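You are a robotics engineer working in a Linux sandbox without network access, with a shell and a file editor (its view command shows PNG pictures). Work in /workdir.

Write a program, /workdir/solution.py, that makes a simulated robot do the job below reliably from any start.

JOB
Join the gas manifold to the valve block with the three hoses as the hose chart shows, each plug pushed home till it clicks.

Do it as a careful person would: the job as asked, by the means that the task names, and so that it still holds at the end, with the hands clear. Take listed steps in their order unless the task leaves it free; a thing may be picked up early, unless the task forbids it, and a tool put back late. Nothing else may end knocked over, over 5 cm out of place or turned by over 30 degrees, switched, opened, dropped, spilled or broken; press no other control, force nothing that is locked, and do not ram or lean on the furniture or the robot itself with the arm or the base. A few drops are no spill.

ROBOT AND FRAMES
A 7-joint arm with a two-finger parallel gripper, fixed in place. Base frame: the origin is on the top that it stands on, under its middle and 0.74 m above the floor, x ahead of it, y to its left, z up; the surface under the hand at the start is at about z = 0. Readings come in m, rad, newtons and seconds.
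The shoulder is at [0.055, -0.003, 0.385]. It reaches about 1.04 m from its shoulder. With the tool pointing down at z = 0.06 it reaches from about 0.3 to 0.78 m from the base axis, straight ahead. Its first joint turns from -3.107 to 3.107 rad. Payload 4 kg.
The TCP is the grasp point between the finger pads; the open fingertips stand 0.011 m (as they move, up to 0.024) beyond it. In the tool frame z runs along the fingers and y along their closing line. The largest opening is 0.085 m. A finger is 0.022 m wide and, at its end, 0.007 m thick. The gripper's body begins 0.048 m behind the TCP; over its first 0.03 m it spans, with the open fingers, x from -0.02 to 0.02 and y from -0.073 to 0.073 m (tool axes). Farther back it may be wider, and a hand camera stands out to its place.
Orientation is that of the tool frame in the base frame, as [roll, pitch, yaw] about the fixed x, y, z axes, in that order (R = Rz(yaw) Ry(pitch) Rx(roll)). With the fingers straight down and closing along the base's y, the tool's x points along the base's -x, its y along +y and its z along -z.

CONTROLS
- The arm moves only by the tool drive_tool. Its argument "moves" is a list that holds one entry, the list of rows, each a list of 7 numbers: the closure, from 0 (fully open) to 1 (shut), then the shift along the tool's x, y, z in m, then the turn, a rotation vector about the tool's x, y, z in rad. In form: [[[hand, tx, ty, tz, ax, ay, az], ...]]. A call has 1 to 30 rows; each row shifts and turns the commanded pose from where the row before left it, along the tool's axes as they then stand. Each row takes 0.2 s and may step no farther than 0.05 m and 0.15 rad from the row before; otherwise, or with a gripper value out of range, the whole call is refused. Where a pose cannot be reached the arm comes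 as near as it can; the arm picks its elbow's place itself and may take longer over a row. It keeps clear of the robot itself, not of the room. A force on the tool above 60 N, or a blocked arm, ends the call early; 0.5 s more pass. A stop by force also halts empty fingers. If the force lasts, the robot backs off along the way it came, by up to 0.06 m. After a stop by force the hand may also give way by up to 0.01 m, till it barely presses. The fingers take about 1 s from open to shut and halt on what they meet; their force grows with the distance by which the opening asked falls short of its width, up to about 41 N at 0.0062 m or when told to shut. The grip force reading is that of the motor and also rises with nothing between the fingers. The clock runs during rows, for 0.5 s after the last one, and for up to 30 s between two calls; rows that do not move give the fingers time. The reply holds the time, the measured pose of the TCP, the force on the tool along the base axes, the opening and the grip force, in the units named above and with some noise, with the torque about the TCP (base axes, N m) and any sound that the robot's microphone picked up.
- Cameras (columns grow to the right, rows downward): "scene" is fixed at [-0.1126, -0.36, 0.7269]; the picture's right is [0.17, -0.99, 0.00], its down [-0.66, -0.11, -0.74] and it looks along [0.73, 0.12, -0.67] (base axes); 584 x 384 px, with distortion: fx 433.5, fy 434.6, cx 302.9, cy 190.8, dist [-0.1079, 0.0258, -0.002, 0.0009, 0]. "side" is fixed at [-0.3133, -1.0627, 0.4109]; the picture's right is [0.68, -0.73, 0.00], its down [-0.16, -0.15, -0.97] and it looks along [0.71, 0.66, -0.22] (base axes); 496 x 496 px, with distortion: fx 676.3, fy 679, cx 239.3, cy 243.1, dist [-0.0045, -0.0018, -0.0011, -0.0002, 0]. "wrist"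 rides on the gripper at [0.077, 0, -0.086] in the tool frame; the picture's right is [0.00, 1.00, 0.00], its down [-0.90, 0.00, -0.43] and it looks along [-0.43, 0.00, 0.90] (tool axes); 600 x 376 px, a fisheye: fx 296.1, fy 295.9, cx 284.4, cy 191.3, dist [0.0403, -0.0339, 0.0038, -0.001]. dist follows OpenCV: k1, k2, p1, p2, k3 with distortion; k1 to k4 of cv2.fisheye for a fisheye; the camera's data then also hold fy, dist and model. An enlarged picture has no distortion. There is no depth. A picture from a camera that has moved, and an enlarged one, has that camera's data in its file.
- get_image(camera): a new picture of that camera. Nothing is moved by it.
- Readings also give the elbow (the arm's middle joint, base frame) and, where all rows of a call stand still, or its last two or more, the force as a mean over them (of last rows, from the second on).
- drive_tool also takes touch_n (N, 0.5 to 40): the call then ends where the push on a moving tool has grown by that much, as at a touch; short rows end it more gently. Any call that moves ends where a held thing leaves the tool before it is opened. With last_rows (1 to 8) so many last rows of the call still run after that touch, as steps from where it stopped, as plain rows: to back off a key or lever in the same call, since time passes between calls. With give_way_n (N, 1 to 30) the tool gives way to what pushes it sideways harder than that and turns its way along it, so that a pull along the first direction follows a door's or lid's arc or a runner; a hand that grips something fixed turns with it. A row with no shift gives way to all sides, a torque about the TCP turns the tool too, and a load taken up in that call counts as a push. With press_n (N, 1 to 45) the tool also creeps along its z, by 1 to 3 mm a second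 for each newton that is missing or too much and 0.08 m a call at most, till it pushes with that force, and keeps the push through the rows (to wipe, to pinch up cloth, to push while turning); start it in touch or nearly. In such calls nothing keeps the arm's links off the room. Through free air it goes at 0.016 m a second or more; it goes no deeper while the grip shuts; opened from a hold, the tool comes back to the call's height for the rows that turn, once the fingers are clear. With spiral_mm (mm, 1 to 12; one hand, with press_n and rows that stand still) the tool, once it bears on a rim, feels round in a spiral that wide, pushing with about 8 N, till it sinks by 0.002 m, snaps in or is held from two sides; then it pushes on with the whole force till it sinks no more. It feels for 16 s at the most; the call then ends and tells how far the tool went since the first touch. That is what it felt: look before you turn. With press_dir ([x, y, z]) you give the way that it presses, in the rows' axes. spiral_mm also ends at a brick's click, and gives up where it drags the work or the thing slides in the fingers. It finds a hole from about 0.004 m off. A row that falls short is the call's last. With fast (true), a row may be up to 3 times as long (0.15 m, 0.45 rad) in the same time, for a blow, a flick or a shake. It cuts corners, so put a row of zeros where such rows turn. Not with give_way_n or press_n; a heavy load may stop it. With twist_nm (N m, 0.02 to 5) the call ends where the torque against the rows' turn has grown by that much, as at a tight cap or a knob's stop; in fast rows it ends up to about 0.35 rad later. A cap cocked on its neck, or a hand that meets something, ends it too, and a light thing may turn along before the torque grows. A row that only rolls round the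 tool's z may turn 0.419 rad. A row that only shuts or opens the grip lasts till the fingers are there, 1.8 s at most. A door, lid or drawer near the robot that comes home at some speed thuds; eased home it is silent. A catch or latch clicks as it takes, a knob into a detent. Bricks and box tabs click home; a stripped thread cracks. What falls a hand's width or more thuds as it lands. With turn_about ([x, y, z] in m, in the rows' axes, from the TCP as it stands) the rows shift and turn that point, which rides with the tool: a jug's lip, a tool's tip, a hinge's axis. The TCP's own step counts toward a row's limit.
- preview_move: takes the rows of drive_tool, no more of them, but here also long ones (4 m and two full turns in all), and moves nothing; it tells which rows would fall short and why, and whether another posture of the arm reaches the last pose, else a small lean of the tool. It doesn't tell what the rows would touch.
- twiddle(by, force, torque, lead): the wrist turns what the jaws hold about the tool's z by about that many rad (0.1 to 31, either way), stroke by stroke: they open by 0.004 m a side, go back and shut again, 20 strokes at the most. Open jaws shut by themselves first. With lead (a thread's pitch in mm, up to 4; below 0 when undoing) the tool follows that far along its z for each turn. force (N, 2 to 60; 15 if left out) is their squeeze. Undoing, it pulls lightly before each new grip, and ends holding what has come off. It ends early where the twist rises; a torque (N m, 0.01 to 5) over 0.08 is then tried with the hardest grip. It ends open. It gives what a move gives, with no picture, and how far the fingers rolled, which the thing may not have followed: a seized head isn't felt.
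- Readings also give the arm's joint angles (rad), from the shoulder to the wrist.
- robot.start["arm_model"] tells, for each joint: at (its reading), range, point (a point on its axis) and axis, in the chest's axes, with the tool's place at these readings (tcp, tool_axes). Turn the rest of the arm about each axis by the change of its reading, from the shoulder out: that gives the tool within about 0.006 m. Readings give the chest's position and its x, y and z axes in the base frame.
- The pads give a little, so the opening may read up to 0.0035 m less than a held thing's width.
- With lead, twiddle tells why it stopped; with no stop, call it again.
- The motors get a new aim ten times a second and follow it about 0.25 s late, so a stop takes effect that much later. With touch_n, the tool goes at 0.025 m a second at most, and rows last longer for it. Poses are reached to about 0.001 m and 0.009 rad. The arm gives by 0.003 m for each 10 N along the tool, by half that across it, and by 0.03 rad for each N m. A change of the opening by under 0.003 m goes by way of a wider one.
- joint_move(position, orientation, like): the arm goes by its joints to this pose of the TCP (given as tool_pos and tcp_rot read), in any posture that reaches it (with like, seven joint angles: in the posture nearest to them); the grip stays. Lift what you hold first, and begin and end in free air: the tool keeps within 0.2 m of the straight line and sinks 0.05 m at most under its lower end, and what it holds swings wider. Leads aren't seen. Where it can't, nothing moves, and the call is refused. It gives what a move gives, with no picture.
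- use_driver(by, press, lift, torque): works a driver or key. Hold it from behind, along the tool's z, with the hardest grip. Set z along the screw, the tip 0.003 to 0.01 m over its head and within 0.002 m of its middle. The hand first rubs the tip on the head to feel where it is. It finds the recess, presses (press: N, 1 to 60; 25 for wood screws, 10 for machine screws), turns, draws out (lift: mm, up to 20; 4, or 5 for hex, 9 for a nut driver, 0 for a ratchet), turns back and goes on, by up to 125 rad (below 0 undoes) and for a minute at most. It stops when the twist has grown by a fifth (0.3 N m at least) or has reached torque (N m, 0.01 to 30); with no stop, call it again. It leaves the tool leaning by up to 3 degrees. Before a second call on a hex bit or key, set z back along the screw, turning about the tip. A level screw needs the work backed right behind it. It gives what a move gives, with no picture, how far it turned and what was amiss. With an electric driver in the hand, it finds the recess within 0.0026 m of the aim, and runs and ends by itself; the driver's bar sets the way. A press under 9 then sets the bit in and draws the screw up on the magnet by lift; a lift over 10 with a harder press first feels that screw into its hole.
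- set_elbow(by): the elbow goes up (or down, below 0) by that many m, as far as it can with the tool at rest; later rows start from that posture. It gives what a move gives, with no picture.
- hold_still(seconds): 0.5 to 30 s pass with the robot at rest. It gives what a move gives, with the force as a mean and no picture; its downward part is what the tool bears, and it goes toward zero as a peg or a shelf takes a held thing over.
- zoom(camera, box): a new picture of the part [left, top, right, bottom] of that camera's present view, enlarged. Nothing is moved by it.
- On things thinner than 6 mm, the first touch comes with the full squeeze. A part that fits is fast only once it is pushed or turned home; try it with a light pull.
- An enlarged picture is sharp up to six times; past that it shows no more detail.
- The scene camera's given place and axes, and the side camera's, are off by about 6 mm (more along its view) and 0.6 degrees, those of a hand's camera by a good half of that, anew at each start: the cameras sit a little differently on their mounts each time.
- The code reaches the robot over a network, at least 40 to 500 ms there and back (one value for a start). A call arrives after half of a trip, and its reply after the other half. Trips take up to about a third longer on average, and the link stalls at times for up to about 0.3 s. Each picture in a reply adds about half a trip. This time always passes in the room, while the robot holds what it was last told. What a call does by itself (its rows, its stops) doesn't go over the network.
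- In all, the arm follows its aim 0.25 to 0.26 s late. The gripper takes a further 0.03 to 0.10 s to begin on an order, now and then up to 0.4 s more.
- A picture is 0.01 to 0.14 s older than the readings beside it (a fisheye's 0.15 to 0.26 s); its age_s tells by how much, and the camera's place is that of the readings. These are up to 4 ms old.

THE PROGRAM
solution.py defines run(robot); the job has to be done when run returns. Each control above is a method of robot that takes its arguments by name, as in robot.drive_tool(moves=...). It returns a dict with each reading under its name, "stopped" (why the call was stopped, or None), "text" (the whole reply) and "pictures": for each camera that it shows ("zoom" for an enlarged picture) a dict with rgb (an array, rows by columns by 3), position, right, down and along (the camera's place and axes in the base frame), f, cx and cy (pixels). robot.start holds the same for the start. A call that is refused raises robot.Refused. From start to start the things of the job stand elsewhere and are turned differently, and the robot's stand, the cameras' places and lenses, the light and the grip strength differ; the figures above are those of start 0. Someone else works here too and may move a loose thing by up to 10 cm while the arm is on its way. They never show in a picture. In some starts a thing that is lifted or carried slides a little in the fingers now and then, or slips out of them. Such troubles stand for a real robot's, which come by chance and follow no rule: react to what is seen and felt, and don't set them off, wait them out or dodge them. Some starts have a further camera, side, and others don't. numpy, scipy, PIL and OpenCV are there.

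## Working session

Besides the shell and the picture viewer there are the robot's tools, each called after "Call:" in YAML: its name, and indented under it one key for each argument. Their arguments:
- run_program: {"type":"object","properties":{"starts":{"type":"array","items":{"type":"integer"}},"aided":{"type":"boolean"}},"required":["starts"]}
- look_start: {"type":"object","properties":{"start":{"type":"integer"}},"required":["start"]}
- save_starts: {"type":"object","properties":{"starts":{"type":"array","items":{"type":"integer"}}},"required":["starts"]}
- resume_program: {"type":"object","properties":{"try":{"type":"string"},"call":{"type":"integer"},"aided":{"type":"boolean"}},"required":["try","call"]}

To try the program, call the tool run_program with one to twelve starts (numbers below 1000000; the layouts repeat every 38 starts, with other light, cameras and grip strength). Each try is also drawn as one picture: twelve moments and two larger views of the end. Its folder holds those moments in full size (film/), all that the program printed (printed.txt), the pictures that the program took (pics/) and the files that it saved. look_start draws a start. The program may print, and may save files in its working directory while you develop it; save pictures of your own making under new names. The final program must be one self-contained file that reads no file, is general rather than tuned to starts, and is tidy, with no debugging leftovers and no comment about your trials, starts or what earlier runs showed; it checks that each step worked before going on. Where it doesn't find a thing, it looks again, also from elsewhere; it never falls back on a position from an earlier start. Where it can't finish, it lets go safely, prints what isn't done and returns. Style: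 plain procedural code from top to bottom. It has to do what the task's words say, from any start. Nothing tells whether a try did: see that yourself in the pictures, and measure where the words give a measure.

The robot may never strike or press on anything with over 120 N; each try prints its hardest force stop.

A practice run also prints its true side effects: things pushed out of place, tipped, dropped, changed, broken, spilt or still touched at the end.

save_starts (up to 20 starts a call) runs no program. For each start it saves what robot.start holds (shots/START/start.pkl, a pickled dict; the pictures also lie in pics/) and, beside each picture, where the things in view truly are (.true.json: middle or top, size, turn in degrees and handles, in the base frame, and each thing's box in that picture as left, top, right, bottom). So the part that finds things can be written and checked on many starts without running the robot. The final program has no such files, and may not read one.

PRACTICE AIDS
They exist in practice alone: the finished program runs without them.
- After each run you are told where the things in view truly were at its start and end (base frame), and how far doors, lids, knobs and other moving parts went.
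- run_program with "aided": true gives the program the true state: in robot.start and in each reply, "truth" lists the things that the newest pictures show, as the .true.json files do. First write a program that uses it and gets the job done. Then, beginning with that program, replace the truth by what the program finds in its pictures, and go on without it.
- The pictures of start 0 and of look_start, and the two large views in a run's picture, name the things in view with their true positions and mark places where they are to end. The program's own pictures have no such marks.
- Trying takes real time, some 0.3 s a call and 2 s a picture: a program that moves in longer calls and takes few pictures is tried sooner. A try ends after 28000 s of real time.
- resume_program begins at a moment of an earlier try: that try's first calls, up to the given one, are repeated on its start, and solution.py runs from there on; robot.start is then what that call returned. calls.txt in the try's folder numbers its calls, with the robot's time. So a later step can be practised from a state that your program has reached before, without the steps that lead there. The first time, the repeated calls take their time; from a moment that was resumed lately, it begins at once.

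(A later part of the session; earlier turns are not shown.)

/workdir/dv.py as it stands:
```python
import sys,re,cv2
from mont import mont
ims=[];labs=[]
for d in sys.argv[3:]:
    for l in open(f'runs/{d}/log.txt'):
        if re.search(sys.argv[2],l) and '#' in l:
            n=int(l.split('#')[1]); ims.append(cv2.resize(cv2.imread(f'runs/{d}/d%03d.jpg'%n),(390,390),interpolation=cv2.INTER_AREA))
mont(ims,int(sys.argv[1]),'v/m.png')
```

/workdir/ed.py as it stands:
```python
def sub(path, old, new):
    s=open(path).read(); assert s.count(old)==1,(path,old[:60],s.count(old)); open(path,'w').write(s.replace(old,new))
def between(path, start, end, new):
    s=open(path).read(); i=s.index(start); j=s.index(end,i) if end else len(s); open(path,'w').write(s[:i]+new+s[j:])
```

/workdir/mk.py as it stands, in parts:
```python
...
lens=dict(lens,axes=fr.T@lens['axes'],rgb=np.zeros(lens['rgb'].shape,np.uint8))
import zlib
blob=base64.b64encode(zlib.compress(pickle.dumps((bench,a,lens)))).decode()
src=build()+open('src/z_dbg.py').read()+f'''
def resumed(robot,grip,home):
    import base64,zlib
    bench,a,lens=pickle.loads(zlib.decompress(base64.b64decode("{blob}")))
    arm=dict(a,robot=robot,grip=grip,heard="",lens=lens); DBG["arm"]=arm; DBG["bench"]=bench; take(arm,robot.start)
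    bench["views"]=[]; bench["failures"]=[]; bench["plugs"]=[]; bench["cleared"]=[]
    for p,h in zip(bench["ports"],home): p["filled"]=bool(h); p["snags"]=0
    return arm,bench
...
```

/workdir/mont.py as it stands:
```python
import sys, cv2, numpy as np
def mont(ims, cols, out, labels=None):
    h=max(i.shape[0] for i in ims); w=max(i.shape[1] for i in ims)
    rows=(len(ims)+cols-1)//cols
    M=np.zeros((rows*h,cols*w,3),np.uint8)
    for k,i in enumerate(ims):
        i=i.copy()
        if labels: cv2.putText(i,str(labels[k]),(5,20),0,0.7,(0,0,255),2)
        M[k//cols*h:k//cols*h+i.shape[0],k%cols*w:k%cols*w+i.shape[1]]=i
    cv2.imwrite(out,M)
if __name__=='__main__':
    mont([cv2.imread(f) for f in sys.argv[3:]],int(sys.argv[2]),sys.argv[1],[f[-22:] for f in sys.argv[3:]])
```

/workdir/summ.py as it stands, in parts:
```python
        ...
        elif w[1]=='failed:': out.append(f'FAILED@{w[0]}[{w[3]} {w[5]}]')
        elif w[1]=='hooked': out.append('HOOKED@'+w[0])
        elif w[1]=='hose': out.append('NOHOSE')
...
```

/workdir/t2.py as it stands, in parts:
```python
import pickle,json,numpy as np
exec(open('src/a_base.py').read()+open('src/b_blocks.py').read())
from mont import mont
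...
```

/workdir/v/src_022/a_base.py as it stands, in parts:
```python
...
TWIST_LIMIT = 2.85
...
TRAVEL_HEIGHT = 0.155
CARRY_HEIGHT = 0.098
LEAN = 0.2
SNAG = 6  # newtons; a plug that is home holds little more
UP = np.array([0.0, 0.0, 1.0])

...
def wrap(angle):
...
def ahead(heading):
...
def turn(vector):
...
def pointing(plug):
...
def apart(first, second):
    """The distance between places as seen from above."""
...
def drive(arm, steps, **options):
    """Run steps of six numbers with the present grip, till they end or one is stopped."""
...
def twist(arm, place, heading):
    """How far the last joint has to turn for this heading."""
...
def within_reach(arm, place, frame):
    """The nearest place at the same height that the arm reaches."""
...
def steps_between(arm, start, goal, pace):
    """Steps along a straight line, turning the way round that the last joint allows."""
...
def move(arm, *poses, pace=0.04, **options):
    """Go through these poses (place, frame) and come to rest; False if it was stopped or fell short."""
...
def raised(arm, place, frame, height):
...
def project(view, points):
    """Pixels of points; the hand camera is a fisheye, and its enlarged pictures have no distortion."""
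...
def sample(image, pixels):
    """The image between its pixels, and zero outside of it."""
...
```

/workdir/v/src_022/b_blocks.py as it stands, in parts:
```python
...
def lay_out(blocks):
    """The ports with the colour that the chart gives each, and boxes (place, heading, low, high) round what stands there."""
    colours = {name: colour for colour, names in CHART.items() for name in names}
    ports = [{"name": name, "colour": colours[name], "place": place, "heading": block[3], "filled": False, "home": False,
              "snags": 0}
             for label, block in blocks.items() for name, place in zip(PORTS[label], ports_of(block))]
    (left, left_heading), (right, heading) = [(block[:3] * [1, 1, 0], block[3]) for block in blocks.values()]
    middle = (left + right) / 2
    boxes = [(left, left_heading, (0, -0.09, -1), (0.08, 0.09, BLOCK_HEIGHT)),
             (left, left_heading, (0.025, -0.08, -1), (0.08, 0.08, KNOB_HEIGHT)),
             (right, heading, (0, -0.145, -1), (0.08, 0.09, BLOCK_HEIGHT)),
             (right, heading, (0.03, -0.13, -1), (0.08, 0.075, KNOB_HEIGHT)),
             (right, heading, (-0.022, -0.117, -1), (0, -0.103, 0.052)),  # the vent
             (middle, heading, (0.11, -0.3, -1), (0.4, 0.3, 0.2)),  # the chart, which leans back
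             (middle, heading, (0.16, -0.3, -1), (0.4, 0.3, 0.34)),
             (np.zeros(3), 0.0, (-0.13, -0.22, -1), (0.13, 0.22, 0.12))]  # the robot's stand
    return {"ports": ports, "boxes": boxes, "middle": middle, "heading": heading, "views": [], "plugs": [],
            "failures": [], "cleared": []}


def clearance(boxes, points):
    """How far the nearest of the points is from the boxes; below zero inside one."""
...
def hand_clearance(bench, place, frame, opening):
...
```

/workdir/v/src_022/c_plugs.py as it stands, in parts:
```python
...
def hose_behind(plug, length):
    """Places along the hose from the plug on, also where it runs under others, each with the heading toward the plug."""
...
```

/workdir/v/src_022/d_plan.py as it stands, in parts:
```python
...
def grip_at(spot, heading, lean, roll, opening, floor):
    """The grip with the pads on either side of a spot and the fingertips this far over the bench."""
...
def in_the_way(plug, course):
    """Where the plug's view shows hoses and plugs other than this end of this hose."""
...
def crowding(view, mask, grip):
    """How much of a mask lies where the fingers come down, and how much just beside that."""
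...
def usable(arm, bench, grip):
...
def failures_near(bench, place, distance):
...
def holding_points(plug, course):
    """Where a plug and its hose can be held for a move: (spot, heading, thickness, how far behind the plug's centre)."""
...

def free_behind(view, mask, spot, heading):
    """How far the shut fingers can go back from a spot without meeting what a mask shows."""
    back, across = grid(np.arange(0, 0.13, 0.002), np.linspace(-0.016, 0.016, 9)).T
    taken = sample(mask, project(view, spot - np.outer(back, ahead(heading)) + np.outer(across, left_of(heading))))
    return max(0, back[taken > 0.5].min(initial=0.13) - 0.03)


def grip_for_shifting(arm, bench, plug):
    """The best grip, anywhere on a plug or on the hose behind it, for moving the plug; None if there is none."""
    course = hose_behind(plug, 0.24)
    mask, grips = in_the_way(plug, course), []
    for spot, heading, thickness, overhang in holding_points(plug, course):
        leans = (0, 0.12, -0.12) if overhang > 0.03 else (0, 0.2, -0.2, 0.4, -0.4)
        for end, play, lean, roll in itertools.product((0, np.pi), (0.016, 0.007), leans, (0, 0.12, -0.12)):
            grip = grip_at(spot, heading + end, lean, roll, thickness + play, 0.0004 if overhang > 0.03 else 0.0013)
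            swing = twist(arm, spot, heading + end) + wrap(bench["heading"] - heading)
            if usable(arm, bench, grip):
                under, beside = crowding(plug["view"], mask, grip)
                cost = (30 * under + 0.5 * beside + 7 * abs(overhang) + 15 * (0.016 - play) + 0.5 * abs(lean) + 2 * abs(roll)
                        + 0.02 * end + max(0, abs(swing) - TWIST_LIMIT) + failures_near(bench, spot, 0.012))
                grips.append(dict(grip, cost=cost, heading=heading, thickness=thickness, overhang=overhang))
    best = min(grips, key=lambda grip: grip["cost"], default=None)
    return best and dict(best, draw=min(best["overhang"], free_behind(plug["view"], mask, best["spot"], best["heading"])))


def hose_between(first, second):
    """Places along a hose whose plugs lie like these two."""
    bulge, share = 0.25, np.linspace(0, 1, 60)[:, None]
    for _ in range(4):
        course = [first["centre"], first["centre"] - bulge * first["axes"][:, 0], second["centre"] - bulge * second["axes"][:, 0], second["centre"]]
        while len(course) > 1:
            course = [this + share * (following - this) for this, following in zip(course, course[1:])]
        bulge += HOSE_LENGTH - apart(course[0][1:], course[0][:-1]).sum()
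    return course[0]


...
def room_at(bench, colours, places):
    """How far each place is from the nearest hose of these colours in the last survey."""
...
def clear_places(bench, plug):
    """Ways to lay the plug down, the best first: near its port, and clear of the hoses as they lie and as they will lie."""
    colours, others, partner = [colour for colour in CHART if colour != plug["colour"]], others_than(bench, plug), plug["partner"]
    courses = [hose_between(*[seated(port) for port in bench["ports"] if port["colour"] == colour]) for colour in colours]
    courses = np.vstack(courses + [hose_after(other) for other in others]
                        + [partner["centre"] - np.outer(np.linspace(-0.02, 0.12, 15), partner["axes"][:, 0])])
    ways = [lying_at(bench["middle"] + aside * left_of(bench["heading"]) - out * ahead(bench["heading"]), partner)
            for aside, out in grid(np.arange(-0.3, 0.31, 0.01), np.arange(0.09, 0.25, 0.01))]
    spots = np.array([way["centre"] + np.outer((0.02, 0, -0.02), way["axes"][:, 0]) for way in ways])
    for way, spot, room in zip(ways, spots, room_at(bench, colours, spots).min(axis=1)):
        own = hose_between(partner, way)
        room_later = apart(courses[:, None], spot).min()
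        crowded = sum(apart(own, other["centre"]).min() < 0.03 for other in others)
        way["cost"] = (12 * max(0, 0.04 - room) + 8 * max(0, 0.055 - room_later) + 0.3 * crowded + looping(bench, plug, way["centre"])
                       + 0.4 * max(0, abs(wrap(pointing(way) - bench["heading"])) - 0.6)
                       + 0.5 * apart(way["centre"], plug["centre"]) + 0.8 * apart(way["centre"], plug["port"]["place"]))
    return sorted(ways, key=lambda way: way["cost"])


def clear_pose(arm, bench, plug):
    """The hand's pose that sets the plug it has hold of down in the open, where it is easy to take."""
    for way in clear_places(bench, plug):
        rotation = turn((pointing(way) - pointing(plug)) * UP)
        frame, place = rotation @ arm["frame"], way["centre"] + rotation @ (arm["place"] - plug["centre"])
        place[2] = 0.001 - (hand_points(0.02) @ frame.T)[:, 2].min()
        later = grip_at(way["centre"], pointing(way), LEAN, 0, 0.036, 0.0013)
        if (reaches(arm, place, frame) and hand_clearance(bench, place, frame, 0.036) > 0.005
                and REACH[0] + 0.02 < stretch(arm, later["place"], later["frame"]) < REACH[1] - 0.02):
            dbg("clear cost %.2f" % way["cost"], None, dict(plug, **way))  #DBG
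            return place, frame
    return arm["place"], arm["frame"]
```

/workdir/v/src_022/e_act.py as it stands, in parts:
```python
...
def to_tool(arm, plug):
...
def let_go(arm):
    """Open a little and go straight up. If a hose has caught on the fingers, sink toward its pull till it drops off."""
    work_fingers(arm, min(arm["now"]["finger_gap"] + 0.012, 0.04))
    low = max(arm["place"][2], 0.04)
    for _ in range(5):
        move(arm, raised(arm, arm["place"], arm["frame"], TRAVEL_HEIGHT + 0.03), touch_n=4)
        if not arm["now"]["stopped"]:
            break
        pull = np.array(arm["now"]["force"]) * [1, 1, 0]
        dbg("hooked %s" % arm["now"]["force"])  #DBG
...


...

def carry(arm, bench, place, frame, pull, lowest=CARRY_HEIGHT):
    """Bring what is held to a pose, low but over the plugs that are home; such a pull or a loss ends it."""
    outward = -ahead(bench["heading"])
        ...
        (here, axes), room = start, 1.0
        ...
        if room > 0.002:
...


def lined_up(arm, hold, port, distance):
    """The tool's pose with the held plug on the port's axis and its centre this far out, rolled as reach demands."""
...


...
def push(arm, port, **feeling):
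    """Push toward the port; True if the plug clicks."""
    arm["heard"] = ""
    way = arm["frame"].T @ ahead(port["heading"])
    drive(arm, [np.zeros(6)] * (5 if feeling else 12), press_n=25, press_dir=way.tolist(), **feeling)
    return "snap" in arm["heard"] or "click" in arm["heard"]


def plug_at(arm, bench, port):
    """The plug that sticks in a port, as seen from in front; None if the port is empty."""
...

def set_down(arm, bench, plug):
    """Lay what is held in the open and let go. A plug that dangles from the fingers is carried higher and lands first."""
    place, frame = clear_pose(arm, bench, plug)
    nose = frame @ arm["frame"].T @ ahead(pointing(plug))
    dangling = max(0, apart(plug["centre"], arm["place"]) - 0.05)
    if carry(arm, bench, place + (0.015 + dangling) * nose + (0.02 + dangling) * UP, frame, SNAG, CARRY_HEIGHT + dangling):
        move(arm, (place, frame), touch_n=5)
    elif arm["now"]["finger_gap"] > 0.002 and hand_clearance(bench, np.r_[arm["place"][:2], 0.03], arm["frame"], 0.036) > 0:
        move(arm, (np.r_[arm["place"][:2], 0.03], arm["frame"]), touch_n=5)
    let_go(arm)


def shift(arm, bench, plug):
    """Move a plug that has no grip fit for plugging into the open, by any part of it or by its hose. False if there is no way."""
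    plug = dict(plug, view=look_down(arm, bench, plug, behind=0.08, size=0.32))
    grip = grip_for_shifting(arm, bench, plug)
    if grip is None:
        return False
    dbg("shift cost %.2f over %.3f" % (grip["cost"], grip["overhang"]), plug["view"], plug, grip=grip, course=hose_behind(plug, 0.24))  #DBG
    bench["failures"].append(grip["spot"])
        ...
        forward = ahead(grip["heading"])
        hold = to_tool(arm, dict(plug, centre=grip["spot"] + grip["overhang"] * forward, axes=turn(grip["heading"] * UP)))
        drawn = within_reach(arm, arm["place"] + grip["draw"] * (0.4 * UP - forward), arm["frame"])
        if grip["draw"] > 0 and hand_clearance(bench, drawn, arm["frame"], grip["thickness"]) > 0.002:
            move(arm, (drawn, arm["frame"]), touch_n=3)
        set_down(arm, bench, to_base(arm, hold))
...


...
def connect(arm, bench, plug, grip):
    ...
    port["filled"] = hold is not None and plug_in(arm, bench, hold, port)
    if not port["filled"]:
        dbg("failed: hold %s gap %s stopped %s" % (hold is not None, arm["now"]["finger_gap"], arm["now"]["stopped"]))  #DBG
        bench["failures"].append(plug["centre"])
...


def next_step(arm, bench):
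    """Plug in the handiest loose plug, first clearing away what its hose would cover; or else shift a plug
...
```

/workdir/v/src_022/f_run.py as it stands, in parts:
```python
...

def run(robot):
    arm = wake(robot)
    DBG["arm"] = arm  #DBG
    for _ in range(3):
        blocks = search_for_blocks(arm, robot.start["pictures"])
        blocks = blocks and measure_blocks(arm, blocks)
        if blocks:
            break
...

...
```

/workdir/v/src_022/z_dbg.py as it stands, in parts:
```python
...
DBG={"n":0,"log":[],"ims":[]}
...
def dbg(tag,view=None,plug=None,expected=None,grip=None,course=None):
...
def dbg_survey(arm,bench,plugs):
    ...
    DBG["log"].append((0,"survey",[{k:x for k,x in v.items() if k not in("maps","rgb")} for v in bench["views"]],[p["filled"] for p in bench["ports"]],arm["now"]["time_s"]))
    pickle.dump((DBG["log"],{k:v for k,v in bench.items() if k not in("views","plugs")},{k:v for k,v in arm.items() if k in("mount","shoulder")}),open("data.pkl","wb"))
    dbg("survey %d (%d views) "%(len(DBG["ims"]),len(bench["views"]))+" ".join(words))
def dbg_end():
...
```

View /workdir/v/m.png

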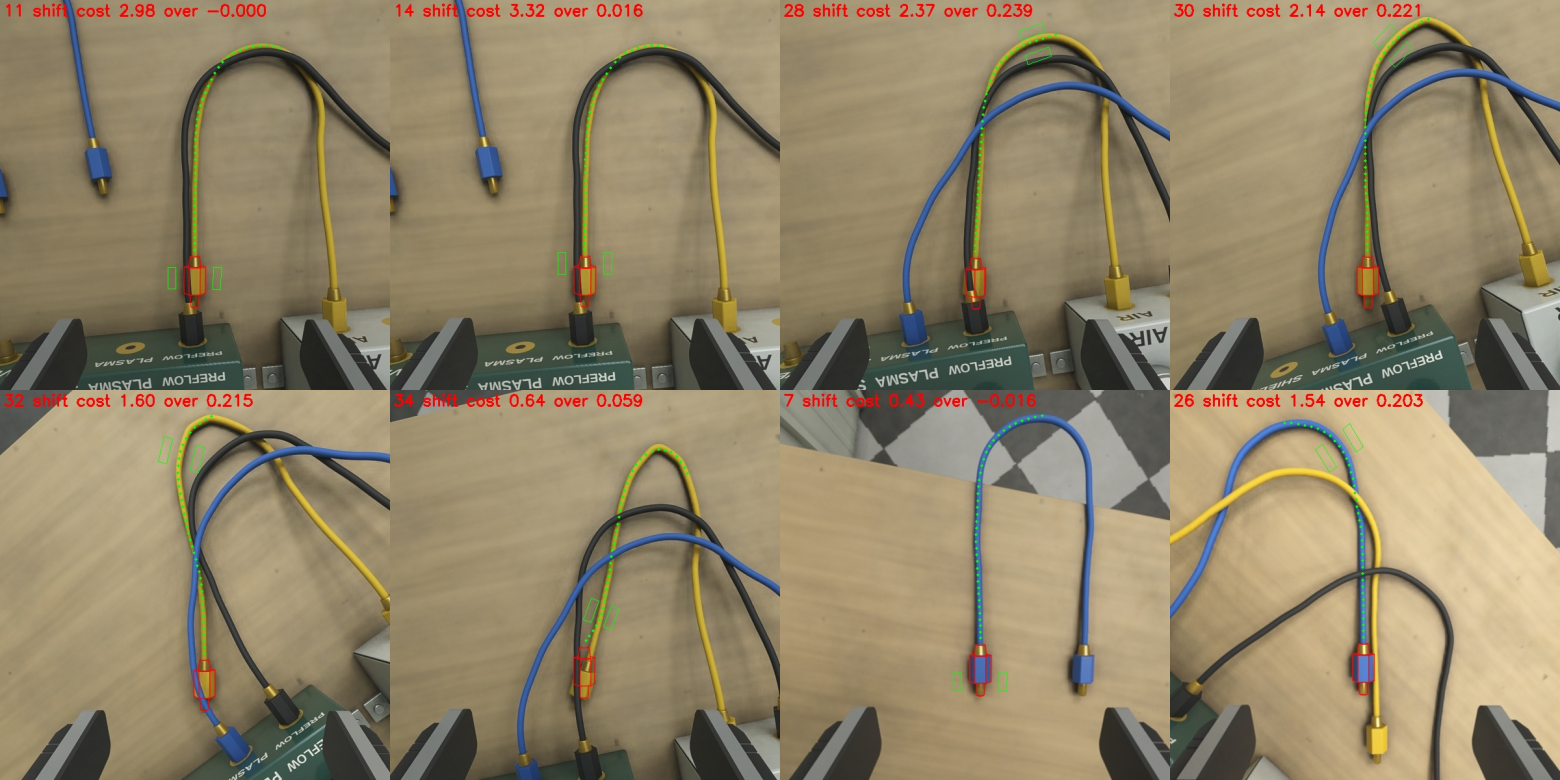

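```bash
cd /workdir && f(){ awk -v a=$2 -v b=$3 '$1>=a && $1<=b' runs/$1/replies.txt | sed 's/j\[[^]]*\]//' | cut -c1-150; echo; }; f 022_start32 392 436; f 022_start32 575 604; f 022_start47 778 802; f 022_start53 660 684; grep -A3 -B3 "failed" runs/022_start32/log.txt | cut -c1-150; f 022_start32 494 512
```

```text
393.0 p[0.286, 0.329, 0.063] f[-0.0, -0.0, -0.0] g0.0206  |  | None
411.5 p[0.274, 0.341, 0.061] f[9.0, -1.0, -3.0] g0.0207  |  | None
412.3 p[0.275, 0.341, 0.061] f[8.0, -1.0, -3.0] g0.0207  |  | None
416.6 p[0.272, 0.343, 0.062] f[21.0, -14.0, -4.0] g0.0207  | snap | None
418.3 p[0.272, 0.343, 0.062] f[-0.0, 0.0, 1.0] g0.0326  |  | None
419.9 p[0.268, 0.345, 0.074] f[0.0, -0.0, 0.0] g0.0326  |  | stopped in row 1: the force on the tool changed by as much as was asked; the commanded po
421.4 p[0.265, 0.342, 0.063] f[3.0, 4.0, 1.0] g0.0335  |  | None
423.8 p[0.262, 0.339, 0.096] f[1.0, -1.0, -0.0] g0.0332  |  | stopped in row 2: the force on the tool changed by as much as was asked; the commanded p
426.2 p[0.273, 0.328, 0.072] f[2.0, -2.0, 2.0] g0.0332  |  | stopped in row 2: the force on the tool changed by as much as was asked; the commanded po
431.6 p[0.27, 0.328, 0.185] f[-0.0, 0.0, 1.0] g0.0327  |  | None
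433.3 p[0.369, 0.31, 0.275] f[0.0, 0.0, 0.0] g0.0852  |  | None
434.3 p[0.369, 0.31, 0.275] f[1.0, -0.0, -1.0] g0.0852  |  | None

575.6 p[0.273, 0.342, 0.124] f[0.0, 0.0, 0.0] g0.0339  |  | None
576.7 p[0.276, 0.34, 0.122] f[-0.0, 0.0, -1.0] g0.0339  |  | None
579.3 p[0.277, 0.34, 0.079] f[0.0, 0.0, -1.0] g0.0339  |  | None
580.4 p[0.276, 0.34, 0.079] f[-0.0, 0.0, 0.0] g0.0339  |  | None
582.1 p[0.275, 0.34, 0.056] f[-0.0, -1.0, -0.0] g0.0339  |  | None
583.2 p[0.276, 0.341, 0.057] f[-0.0, 0.0, -0.0] g0.0339  |  | None
584.7 p[0.276, 0.34, 0.057] f[-1.0, -1.0, 0.0] g0.0187  |  | None
587.7 p[0.275, 0.341, 0.057] f[16.0, -22.0, 2.0] g0.0178  |  | None
589.2 p[0.275, 0.341, 0.057] f[1.0, -0.0, -0.0] g0.0294  |  | None
591.0 p[0.27, 0.344, 0.073] f[1.0, -2.0, -1.0] g0.0294  |  | stopped in row 1: the force on the tool changed by as much as was asked; the commanded po
593.9 p[0.29, 0.307, 0.058] f[-2.0, 4.0, 1.0] g0.0299  |  | None
599.9 p[0.29, 0.312, 0.184] f[-0.0, 0.0, 1.0] g0.0293  |  | None
601.7 p[0.318, 0.374, 0.148] f[0.0, 0.0, 0.0] g0.0609  |  | None
602.6 p[0.318, 0.374, 0.148] f[1.0, -0.0, -0.0] g0.0609  |  | None

778.2 p[0.425, 0.345, 0.08] f[1.0, 0.0, -0.0] g0.0344  |  | None
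780.2 p[0.426, 0.346, 0.058] f[-0.0, -0.0, 0.0] g0.0344  |  | None
781.5 p[0.424, 0.346, 0.057] f[-0.0, -1.0, 1.0] g0.0344  |  | None
783.0 p[0.425, 0.346, 0.057] f[2.0, 2.0, -0.0] g0.0208  |  | None
786.3 p[0.424, 0.347, 0.058] f[15.0, -19.0, 3.0] g0.0203  |  | None
788.1 p[0.424, 0.347, 0.058] f[0.0, -0.0, 0.0] g0.0322  |  | None
790.0 p[0.418, 0.351, 0.072] f[1.0, -2.0, -0.0] g0.0324  |  | stopped in row 1: the force on the tool changed by as much as was asked; the commanded p
793.1 p[0.436, 0.312, 0.057] f[-0.0, 2.0, 0.0] g0.0324  |  | None
799.4 p[0.434, 0.317, 0.185] f[0.0, 1.0, 0.0] g0.0321  |  | None
801.7 p[0.517, 0.428, 0.149] f[-0.0, -0.0, -1.0] g0.0599  |  | None

661.8 p[0.62, -0.155, 0.08] f[0.0, -0.0, 0.0] g0.0343  |  | None
662.8 p[0.62, -0.154, 0.078] f[0.0, 0.0, -0.0] g0.0343  |  | None
664.5 p[0.62, -0.154, 0.057] f[0.0, 0.0, 0.0] g0.0343  |  | None
665.9 p[0.62, -0.154, 0.057] f[1.0, -1.0, 1.0] g0.0206  |  | None
668.9 p[0.62, -0.153, 0.058] f[-0.0, -25.0, -0.0] g0.0203  |  | None
670.4 p[0.62, -0.153, 0.057] f[0.0, 0.0, 1.0] g0.0321  |  | None
671.9 p[0.62, -0.147, 0.07] f[0.0, -3.0, 1.0] g0.0321  |  | stopped in row 1: the force on the tool changed by as much as was asked; the commanded pos
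674.8 p[0.628, -0.186, 0.056] f[0.0, 0.0, -0.0] g0.0321  |  | None
680.7 p[0.627, -0.182, 0.185] f[1.0, -1.0, -0.0] g0.0321  |  | None
682.6 p[0.675, -0.159, 0.148] f[-0.0, -0.0, 0.0] g0.0599  |  | None
683.4 p[0.675, -0.159, 0.148] f[-0.0, 0.0, 0.0] g0.0599  |  | None

492 take yellow to SHIELD cost 0.13 open 0.032 yellow uv(0.038 0.054) h-25 fit 0.62 #33
498 hover yellow uv(0.039 0.053) h-25 fit 0.66 #34
   501 *  | stopped in row 3: the force on the tool changed by as much as was aske | f4 
501 failed: hold False gap 0.0323 stopped stopped in row 3: the force on the tool changed by as much as was asked; the commanded pose now lies on the 
516 survey 10 (2 views) yel(0.04 0.06) l0.97 c5.0
520 close l1.00 0.62/0.53 yellow uv(0.038 0.054) h-25 fit 0.62 #35
520 take yellow to SHIELD cost 0.11 open 0.032 yellow uv(0.038 0.054) h-25 fit 0.62 #36
496.2 p[0.446, 0.457, 0.092] f[0.0, 0.0, 0.0] g0.0323  |  | None
497.2 p[0.446, 0.461, 0.092] f[0.0, 1.0, 0.0] g0.0323  |  | None
498.1 p[0.445, 0.46, 0.092] f[0.0, 0.0, 1.0] g0.0323  |  | None
501.2 p[0.447, 0.463, 0.057] f[0.0, -1.0, 4.0] g0.0323  |  | stopped in row 3: the force on the tool changed by as much as was asked; the commanded po
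502.7 p[0.446, 0.463, 0.058] f[-0.0, -1.0, 2.0] g0.0408  |  | None
508.7 p[0.446, 0.463, 0.181] f[0.0, -1.0, -0.0] g0.0403  |  | None
510.9 p[0.547, 0.49, 0.277] f[-0.0, -0.0, -0.0] g0.0849  |  | None
511.8 p[0.547, 0.49, 0.277] f[0.0, -1.0, 0.0] g0.0849  |  | None
```

```bash
cd /workdir && python3 - <<'E'
from ed import *
P='src/d_plan.py'; A='src/e_act.py'
between(P,'def free_behind(','def hose_between(','''def grip_for_shifting(arm, bench, plug):
    """The best grip, anywhere on a plug or on the hose behind it, for moving the plug; None if there is none.
    Its "free" is the length of hose behind the fingers that no other hose lies across."""
    course = hose_behind(plug, 0.36)
    mask, grips, crossings = in_the_way(plug, course), [], [1.0]
    for spot, heading, thickness, overhang in holding_points(plug, course):
        if sample(mask, project(plug["view"], spot + np.outer((0, 0.003), ahead(heading)))).max() > 0.5:
            crossings.append(overhang)
        leans = (0, 0.12, -0.12) if overhang > 0.03 else (0, 0.2, -0.2, 0.4, -0.4)
        tried = failures_near(bench, spot, 0.012) + 0.3 * failures_near(bench, spot, 0.05)
        for end, play, lean, roll in itertools.product((0, np.pi), (0.016, 0.007), leans, (0, 0.12, -0.12)):
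            grip = grip_at(spot, heading + end, lean, roll, thickness + play, 0.0004 if overhang > 0.03 else 0.0013)
            swing = twist(arm, spot, heading + end) + wrap(bench["heading"] - heading)
            if usable(arm, bench, grip):
                under, beside = crowding(plug["view"], mask, grip)
                cost = (30 * under + 0.5 * beside + 7 * abs(overhang) + 15 * (0.016 - play) + 0.5 * abs(lean) + 2 * abs(roll)
                        + 0.02 * end + max(0, abs(swing) - TWIST_LIMIT) + tried)
                grips.append(dict(grip, cost=cost, heading=heading, thickness=thickness, overhang=overhang))
    best = min(grips, key=lambda grip: grip["cost"], default=None)
    return best and dict(best, free=min(at for at in crossings if at >= best["overhang"]) - best["overhang"])


''')
sub(P,'''    """Ways to lay the plug down, the best first: near its port, and clear of the hoses as they lie and as they will lie."""''',
'''    """Ways to lay the plug down, the best first: near its port, clear of the hoses as they lie and as they will lie,
    not where that has just failed and, if its hose is pinned down, not across another hose."""''')
sub(P,'''    for way, spot, room in zip(ways, spots, room_at(bench, colours, spots).min(axis=1)):
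''','''    routes = np.linspace(plug["centre"], spots[:, 1], 60, axis=1)
    crosses = ((room_at(bench, colours, routes) < 0.004) & (apart(routes, plug["centre"]) > 0.02)).any(axis=1)
    for way, spot, room, across in zip(ways, spots, room_at(bench, colours, spots).min(axis=1), crosses):
''')
sub(P,'''                       + 0.5 * apart(way["centre"], plug["centre"]) + 0.8 * apart(way["centre"], plug["port"]["place"]))
''','''                       + 0.5 * apart(way["centre"], plug["centre"]) + 0.8 * apart(way["centre"], plug["port"]["place"])
                       + 0.3 * sum(apart(way["centre"], place) < 0.04 for place in bench["laid"])
                       + 0.6 * (across and plug.get("pinned", False)))
''')
sub(P,'''            dbg("clear cost %.2f" % way["cost"], None, dict(plug, **way))  #DBG
''','''            dbg("clear cost %.2f pinned %s" % (way["cost"], plug.get("pinned")), None, dict(plug, **way))  #DBG
            bench["laid"].append(way["centre"])
''')
sub('src/b_blocks.py','''"failures": [], "cleared": []}''','''"failures": [], "cleared": [], "laid": []}''')
between(A,'def carry(','def lined_up(','''def is_open_way(arm, bench, poses):
    """Whether the hand and a plug in it keep clear of the blocks on the way through these poses."""
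    here, axes = poses[0]
    for step in [step for pair in zip(poses, poses[1:]) for step in steps_between(arm, *pair, 0.01)]:
        here, axes = here + axes @ step[:3], axes @ turn(step[3:])
        nose = here + axes @ [-0.045, 0, 0.02]
        if min(hand_clearance(bench, here, axes, 0.02), clearance(bench["boxes"], nose[None])) < 0.002:
            return False
    return True


def carry(arm, bench, place, frame, pull, lowest=CARRY_HEIGHT):
    """Bring what is held to a pose, low but over the plugs that are home; such a pull or a loss ends it."""
    outward = -ahead(bench["heading"])
    for height, out in ((lowest, 0.0), (lowest, 0.06), (max(lowest, TRAVEL_HEIGHT + 0.02), 0.0)):
        start, end = raised(arm, arm["place"], arm["frame"], height), raised(arm, place, frame, height)
        poses = [start] + [raised(arm, start[0] + out * outward, start[1], height)] * (out > 0) + [end]
        if is_open_way(arm, bench, poses):
            break
    return move(arm, *poses, (place, frame), touch_n=pull)


''')
between(A,'def set_down(','def shift(','''def set_down(arm, bench, plug):
    """Lay what is held in the open and let go. A plug that dangles from the fingers is carried higher and lands first;
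    one that cannot be lifted from under other hoses is slid along the bench."""
    place, frame = clear_pose(arm, bench, plug)
    start, nose = arm["place"], frame @ arm["frame"].T @ ahead(pointing(plug))
    dangling = max(0, apart(plug["centre"], start) - 0.05)
    if carry(arm, bench, place + (0.015 + dangling) * nose + (0.02 + dangling) * UP, frame, SNAG, CARRY_HEIGHT + dangling):
        move(arm, (place, frame), touch_n=5)
    elif arm["now"]["finger_gap"] > 0.002:
        low = np.r_[arm["place"][:2], place[2] + 0.002], arm["frame"]
        if hand_clearance(bench, *low, 0.036) > 0:
            move(arm, low, touch_n=5)
            if apart(start, arm["place"]) < 0.015 and is_open_way(arm, bench, [low, (place, frame)]):
                dbg("slide")  #DBG
                move(arm, (place, frame), touch_n=4)
    let_go(arm)


''')
sub(A,'''        hold = to_tool(arm, dict(plug, centre=grip["spot"] + grip["overhang"] * forward, axes=turn(grip["heading"] * UP)))
        drawn = within_reach(arm, arm["place"] + grip["draw"] * (0.4 * UP - forward), arm["frame"])
        if grip["draw"] > 0 and hand_clearance(bench, drawn, arm["frame"], grip["thickness"]) > 0.002:
''','''        hold = to_tool(arm, dict(plug, centre=grip["spot"] + grip["overhang"] * forward, axes=turn(grip["heading"] * UP),
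                                 pinned=grip["free"] < 0.08))
        draw = min(grip["overhang"], grip["free"] - 0.03, 0.1)
        drawn = within_reach(arm, arm["place"] + draw * (0.4 * UP - forward), arm["frame"])
        if draw > 0 and hand_clearance(bench, drawn, arm["frame"], grip["thickness"]) > 0.002:
''')
sub(A,'''dbg("shift cost %.2f over %.3f" % (grip["cost"], grip["overhang"]), plug["view"], plug, grip=grip, course=hose_behind(plug, 0.24))''','''dbg("shift cost %.2f over %.3f" % (grip["cost"], grip["overhang"]), plug["view"], plug, grip=grip, course=hose_behind(plug, 0.36)); dbg("free %.3f" % grip["free"])''')
sub(A,'''    if not port["filled"]:
        dbg("failed''','''    if port["filled"]:
        bench["laid"] = []
    else:
        dbg("failed''')
sub(A,'''    """Push toward the port; True if the plug clicks."""''','''    """Push toward the port and ease off; True if the plug clicks."""''')
sub(A,'''press_dir=way.tolist(), **feeling)
''','''press_dir=way.tolist(), **feeling)
    pressing = -np.dot(arm["now"]["force"], ahead(port["heading"]))
    if pressing > 12:
        drive(arm, [np.r_[-ARM_GIVE * pressing * way, 0, 0, 0]])
''')
sub('src/a_base.py','''LEAN = 0.2
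''','''LEAN = 0.2
ARM_GIVE = 0.0002  # m per newton
''')
sub(A,'''    low = max(arm["place"][2], 0.04)
''','''    low = max(arm["place"][2], 0.04)
    move(arm, (arm["place"] + 0.02 * UP, arm["frame"]))
''')
s=open('mk.py').read()
s=s.replace("pickle.dumps((bench,a,lens))","pickle.dumps((bench,a,lens,[(e[4],e[3]) for e in log if e[1]=='survey']))").replace("def resumed(robot,grip,home):","def resumed(robot,grip=0.0,home=None):").replace("bench,a,lens=pickle.loads","bench,a,lens,sv=pickle.loads").replace('''bench["cleared"]=[]''','''bench["cleared"]=[]; bench["laid"]=[]
    home=home or [f for t,f in sv if t>robot.start["time_s"]][0]''')
open('mk.py','w').write(s)
open('v/b3.py','w').write('''def run(robot):
    arm,bench=resumed(robot)
    for _ in range(9):
        if all(p["filled"] for p in bench["ports"]): break
        next_step(arm,bench)
    print([p["filled"] for p in bench["ports"]]); dbg_end()
''')
sub('summ.py',"""        elif w[1]=='hooked':""","""        elif w[1]=='slide': out.append('SLIDE')
        elif w[1]=='free': out.append('f'+w[2])
        elif w[1]=='hooked':""")
E
python3 build.py; python3 mk.py runs/022_start53 v/b3.py; awk '($2>=338 && $2<=347)||($2>=394 && $2<=398)||($2>=500&&$2<=504)' runs/022_start53/calls.txt; echo; awk '($2>=158 && $2<=172)||($2>=455&&$2<=470)' runs/022_start47/calls.txt; grep survey runs/022_start47/log.txt | cut -c1-30
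```

```text
1343 lines
188 338.0 s drive_tool
189 343.7 s drive_tool
190 345.4 s drive_tool
191 346.2 s drive_tool
192 346.3 s zoom
216 395.4 s drive_tool
217 397.6 s drive_tool
274 500.0 s zoom
275 502.4 s drive_tool
276 503.2 s drive_tool
277 503.3 s zoom

77 158.7 s drive_tool
78 159.1 s zoom
79 162.1 s drive_tool
80 163.2 s drive_tool
81 163.6 s zoom
82 165.9 s drive_tool
83 167.0 s drive_tool
84 167.4 s zoom
85 171.0 s drive_tool
223 455.8 s drive_tool
224 461.8 s drive_tool
225 463.7 s drive_tool
226 464.8 s drive_tool
227 465.2 s zoom
228 468.2 s drive_tool
229 469.3 s drive_tool
230 469.7 s zoom
37 survey 1 (2 views) yel(-0.0
105 survey 2 (2 views) yel(-0.
167 survey 3 (3 views) yel(0.0
221 survey 4 (3 views) yel(0.0
276 survey 5 (3 views) yel(0.0
340 survey 6 (3 views) yel(0.0
414 survey 7 (3 views) yel(0.0
473 survey 8 (3 views) yel(0.0
529 survey 9 (2 views) yel(0.0
586 survey 10 (2 views) yel(0.
642 survey 11 (2 views) yel(0.
700 survey 12 (2 views) yel(0.Traceback (most recent call last):
  File "/workdir/mk.py", line 7, in <module>
    st=pickle.load(open(f'shots/{s}/start.pkl','rb'))
                   ~~~~^^^^^^^^^^^^^^^^^^^^^^^^^^^^^
FileNotFoundError: [Errno 2] No such file or directory: 'shots/53/start.pkl'
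```

Call:
save_starts:
  starts: [53,47]

```text
shots/53: start.pkl, pics/000_scene.true.json, pics/000_wrist.true.json, pics/000_side.true.json
shots/47: start.pkl, pics/000_scene.true.json, pics/000_wrist.true.json, pics/000_side.true.json
```

```bash
cd /workdir && python3 - <<'E'
from ed import *
sub('src/z_dbg.py','''{k:v for k,v in arm.items() if k in("mount","shoulder")}''','''dict({k:v for k,v in arm.items() if k in("mount","shoulder")},lens=dict(arm["lens"],rgb=np.zeros(arm["lens"]["rgb"].shape,np.uint8)))''')
s=open('mk.py').read()
a=s.index("st=pickle.load"); b=s.index("import zlib")
body=s[a:b]
s=s[:a]+"lens=a.pop('lens',None)\nif lens is None:\n"+"".join("    "+l for l in body.splitlines(True))+s[b:]
open('mk.py','w').write(s)
E
python3 mk.py runs/022_start53 v/b3.py && echo ok
```

```text
ok
```

Call:
resume_program:
  try: "022_start53"
  call: 189

```text
start 53: the program ran to its end; ended at 442 s after 54 calls; force stops 0; side effects: none; picture: runs/024_start53/film.png
truly, at the start (base frame, m): blue hose middle [0.698, -0.463, 0.003]; blue plug middle [0.595, -0.362, 0.009], turned 26.0 degrees; blue plug middle [0.686, -0.32, 0.009], turned 25.0 degrees; black hose middle [0.482, -0.315, 0.004]; black plug middle [0.383, -0.21, 0.009], turned 23.0 degrees; black plug middle [0.475, -0.171, 0.009], turned 23.0 degrees; yellow hose middle [0.585, -0.329, 0.006]; yellow plug middle [0.578, -0.183, 0.009], turned -24.0 degrees; yellow plug middle [0.669, -0.224, 0.009], turned -24.0 degrees
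truly, at the end (base frame, m): blue hose middle [0.53, -0.257, 0.023]; blue plug middle [0.385, -0.141, 0.045], turned 1.0 degrees; blue plug middle [0.675, -0.141, 0.045], turned -1.0 degrees; black hose middle [0.53, -0.272, 0.024]; black plug middle [0.44, -0.141, 0.045], turned 0.0 degrees; black plug middle [0.62, -0.141, 0.045], turned -1.0 degrees; yellow hose middle [0.617, -0.263, 0.024]; yellow plug middle [0.495, -0.141, 0.045], turned 1.0 degrees; yellow plug middle [0.73, -0.141, 0.045], turned -1.0 degrees; hose chart middle [0.544, 0.092, 0.161], turned -1.0 degrees
[True, True, True, True, True, True]
takes 1 failed 0 parks 0 shifts 1 pushes 1 surveys 2 contorted 0 port looks 0
```

Call:
resume_program:
  try: "022_start53"
  call: 216

```text
start 53: the program ran to its end; ended at 903 s after 336 calls; force stops 0; side effects: none; picture: runs/025_start53/film.png
truly, at the start (base frame, m): blue hose middle [0.698, -0.463, 0.003]; blue plug middle [0.595, -0.362, 0.009], turned 26.0 degrees; blue plug middle [0.686, -0.32, 0.009], turned 25.0 degrees; black hose middle [0.482, -0.315, 0.004]; black plug middle [0.383, -0.21, 0.009], turned 23.0 degrees; black plug middle [0.475, -0.171, 0.009], turned 23.0 degrees; yellow hose middle [0.585, -0.329, 0.006]; yellow plug middle [0.578, -0.183, 0.009], turned -24.0 degrees; yellow plug middle [0.669, -0.224, 0.009], turned -24.0 degrees
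truly, at the end (base frame, m): blue hose middle [0.461, -0.261, 0.031]; blue plug middle [0.385, -0.142, 0.045], turned 1.0 degrees; blue plug middle [0.608, -0.174, 0.015], turned -19.0 degrees; black hose middle [0.509, -0.269, 0.026]; black plug middle [0.44, -0.141, 0.045], turned 0.0 degrees; black plug middle [0.619, -0.143, 0.045], turned -3.0 degrees; yellow hose middle [0.617, -0.263, 0.024]; yellow plug middle [0.495, -0.141, 0.045], turned 0.0 degrees; yellow plug middle [0.729, -0.141, 0.045], turned -2.0 degrees; hose chart middle [0.544, 0.092, 0.161], turned -1.0 degrees
[True, True, True, True, False, True]
takes 0 failed 0 parks 0 shifts 9 pushes 0 surveys 9 contorted 0 port looks 0
```

Call:
resume_program:
  try: "022_start53"
  call: 275

```text
start 53: the program ran to its end; ended at 951 s after 295 calls; force stops 0; side effects: none; picture: runs/026_start53/film.png
truly, at the start (base frame, m): blue hose middle [0.698, -0.463, 0.003]; blue plug middle [0.595, -0.362, 0.009], turned 26.0 degrees; blue plug middle [0.686, -0.32, 0.009], turned 25.0 degrees; black hose middle [0.482, -0.315, 0.004]; black plug middle [0.383, -0.21, 0.009], turned 23.0 degrees; black plug middle [0.475, -0.171, 0.009], turned 23.0 degrees; yellow hose middle [0.585, -0.329, 0.006]; yellow plug middle [0.578, -0.183, 0.009], turned -24.0 degrees; yellow plug middle [0.669, -0.224, 0.009], turned -24.0 degrees
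truly, at the end (base frame, m): blue hose middle [0.505, -0.27, 0.023]; blue plug middle [0.386, -0.141, 0.045], turned 1.0 degrees; blue plug middle [0.596, -0.156, 0.014], turned 12.0 degrees; black hose middle [0.524, -0.273, 0.027]; black plug middle [0.44, -0.141, 0.045], turned 0.0 degrees; black plug middle [0.619, -0.143, 0.045], turned -3.0 degrees; yellow hose middle [0.614, -0.264, 0.024]; yellow plug middle [0.495, -0.141, 0.045], turned 0.0 degrees; yellow plug middle [0.729, -0.141, 0.045], turned -2.0 degrees; hose chart middle [0.544, 0.092, 0.161], turned -1.0 degrees
[True, True, True, True, False, True]
takes 0 failed 0 parks 0 shifts 9 pushes 0 surveys 9 contorted 0 port looks 0
```

```bash
cd /workdir; for r in 023 024 025; do python3 summ.py $r; done
```

```text
024_start53 SHIFT@361:blu(0.13,0.17,-66)o0.041 f0.048 to(0.10,0.11,-50)c0.63 blu>PLA(0.10,0.10,-51)
025_start53 THUD@395 SHIFT@412:blu(0.03,0.02,11)o0.053 f0.120 to(0.01,0.09,-36)c0.53 THUD@448 COURSE64 SHIFT@480:blu(0.06,0.07,-20)o0.065 f0.066 touch@492 to(0.01,0.09,-36)c0.82 touch@496 SLIDE touch@500 COURSE64 SHIFT@539:blu(0.06,0.07,-22)o0.059 f0.066 touch@552 to(0.09,0.11,-50)c0.65 touch@555 SLIDE touch@560 COURSE64 SHIFT@601:blu(0.06,0.07,-20)o0.311 f0.689 touch@611 NOHOSE COURSE64 SHIFT@650:blu(0.06,0.07,-20)o0.293 f0.707 touch@662 NOHOSE COURSE64 SHIFT@701:blu(0.06,0.07,-22)o0.329 f0.671 touch@712 NOHOSE COURSE64 SHIFT@752:blu(0.06,0.07,-20)o0.059 f0.060 touch@767 to(0.08,0.15,-58)c0.75 touch@770 SLIDE touch@775 COURSE64 SHIFT@815:blu(0.06,0.07,-20)o0.077 f0.048 to(0.01,0.13,-44)c0.90 touch@835 SLIDE COURSE64 SHIFT@875:blu(0.06,0.07,-25)o0.317 f0.683 to(0.16,0.24,-86)c0.71 touch@900
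```

```bash
cd /workdir && python3 summ.py 026; python3 dv.py 5 ' shift ' 025_start53 026_start53; awk '$1>=412 && $1<=452' runs/025_start53/replies.txt | sed 's/j\[[^]]*\]//' | cut -c1-100
```

```text
026_start53 THUD@502 SHIFT@530:blu(0.04,0.02,6)o0.077 f0.090 touch@546 to(0.01,0.09,-36)c0.53 touch@549 SLIDE touch@552 SHIFT@576:blu(0.04,0.02,5)o0.089 f0.078 touch@590 to(0.01,0.09,-36)c0.85 touch@593 SLIDE touch@597 SHIFT@621:blu(0.04,0.02,5)o0.101 f0.066 touch@635 to(0.01,0.13,-44)c0.94 touch@638 SLIDE touch@642 SHIFT@678:blu(0.04,0.02,-3)o0.215 f0.078 touch@689 NOHOSE SHIFT@728:blu(0.04,0.02,-3)o0.347 f0.653 touch@739 NOHOSE SHIFT@778:blu(0.04,0.02,-3)o0.101 f0.066 touch@796 to(0.01,0.09,-36)c1.16 touch@799 SLIDE touch@803 SHIFT@840:blu(0.05,0.03,-6)o0.041 f0.126 touch@850 NOHOSE SHIFT@875:blu(0.05,0.03,-1)o0.227 f0.060 touch@887 NOHOSE SHIFT@925:blu(0.05,0.02,-2)o0.083 f0.078 touch@936 to(0.10,0.10,-48)c1.22 touch@939 SLIDE touch@943
415.3 p[0.591, -0.199, 0.091] f[0.0, -0.0, 1.0] g0.0132  |  | None
416.3 p[0.589, -0.2, 0.092] f[-0.0, 0.0, -0.0] g0.0132  |  | None
418.9 p[0.59, -0.2, 0.048] f[-1.0, -0.0, 0.0] g0.0132  |  | None
419.9 p[0.59, -0.201, 0.049] f[-0.0, -1.0, -0.0] g0.0132  |  | None
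420.9 p[0.588, -0.2, 0.048] f[0.0, 0.0, -0.0] g0.0132  |  | None
422.0 p[0.59, -0.2, 0.049] f[-1.0, 0.0, -0.0] g0.0132  |  | None
423.7 p[0.59, -0.201, 0.026] f[-0.0, 1.0, -0.0] g0.0132  |  | None
424.8 p[0.589, -0.2, 0.027] f[-0.0, -1.0, 1.0] g0.0132  |  | None
426.3 p[0.589, -0.2, 0.026] f[-0.0, 1.0, 0.0] g0.0046  |  | None
429.4 p[0.595, -0.251, 0.048] f[-1.0, 1.0, -1.0] g0.0046  |  | None
437.2 p[0.545, -0.246, 0.053] f[-0.0, 2.0, 1.0] g0.0046  |  | None
439.3 p[0.533, -0.261, 0.027] f[1.0, 1.0, 0.0] g0.0046  |  | None
440.3 p[0.532, -0.262, 0.027] f[0.0, 1.0, 0.0] g0.0166  |  | None
441.4 p[0.533, -0.262, 0.046] f[0.0, 1.0, -0.0] g0.0166  |  | None
447.8 p[0.533, -0.262, 0.186] f[1.0, 0.0, 0.0] g0.0166  | thud | None
450.2 p[0.428, -0.241, 0.275] f[-0.0, -0.0, 0.0] g0.0852  |  | None
451.1 p[0.428, -0.241, 0.275] f[0.0, -0.0, -0.0] g0.0852  |  | None
```

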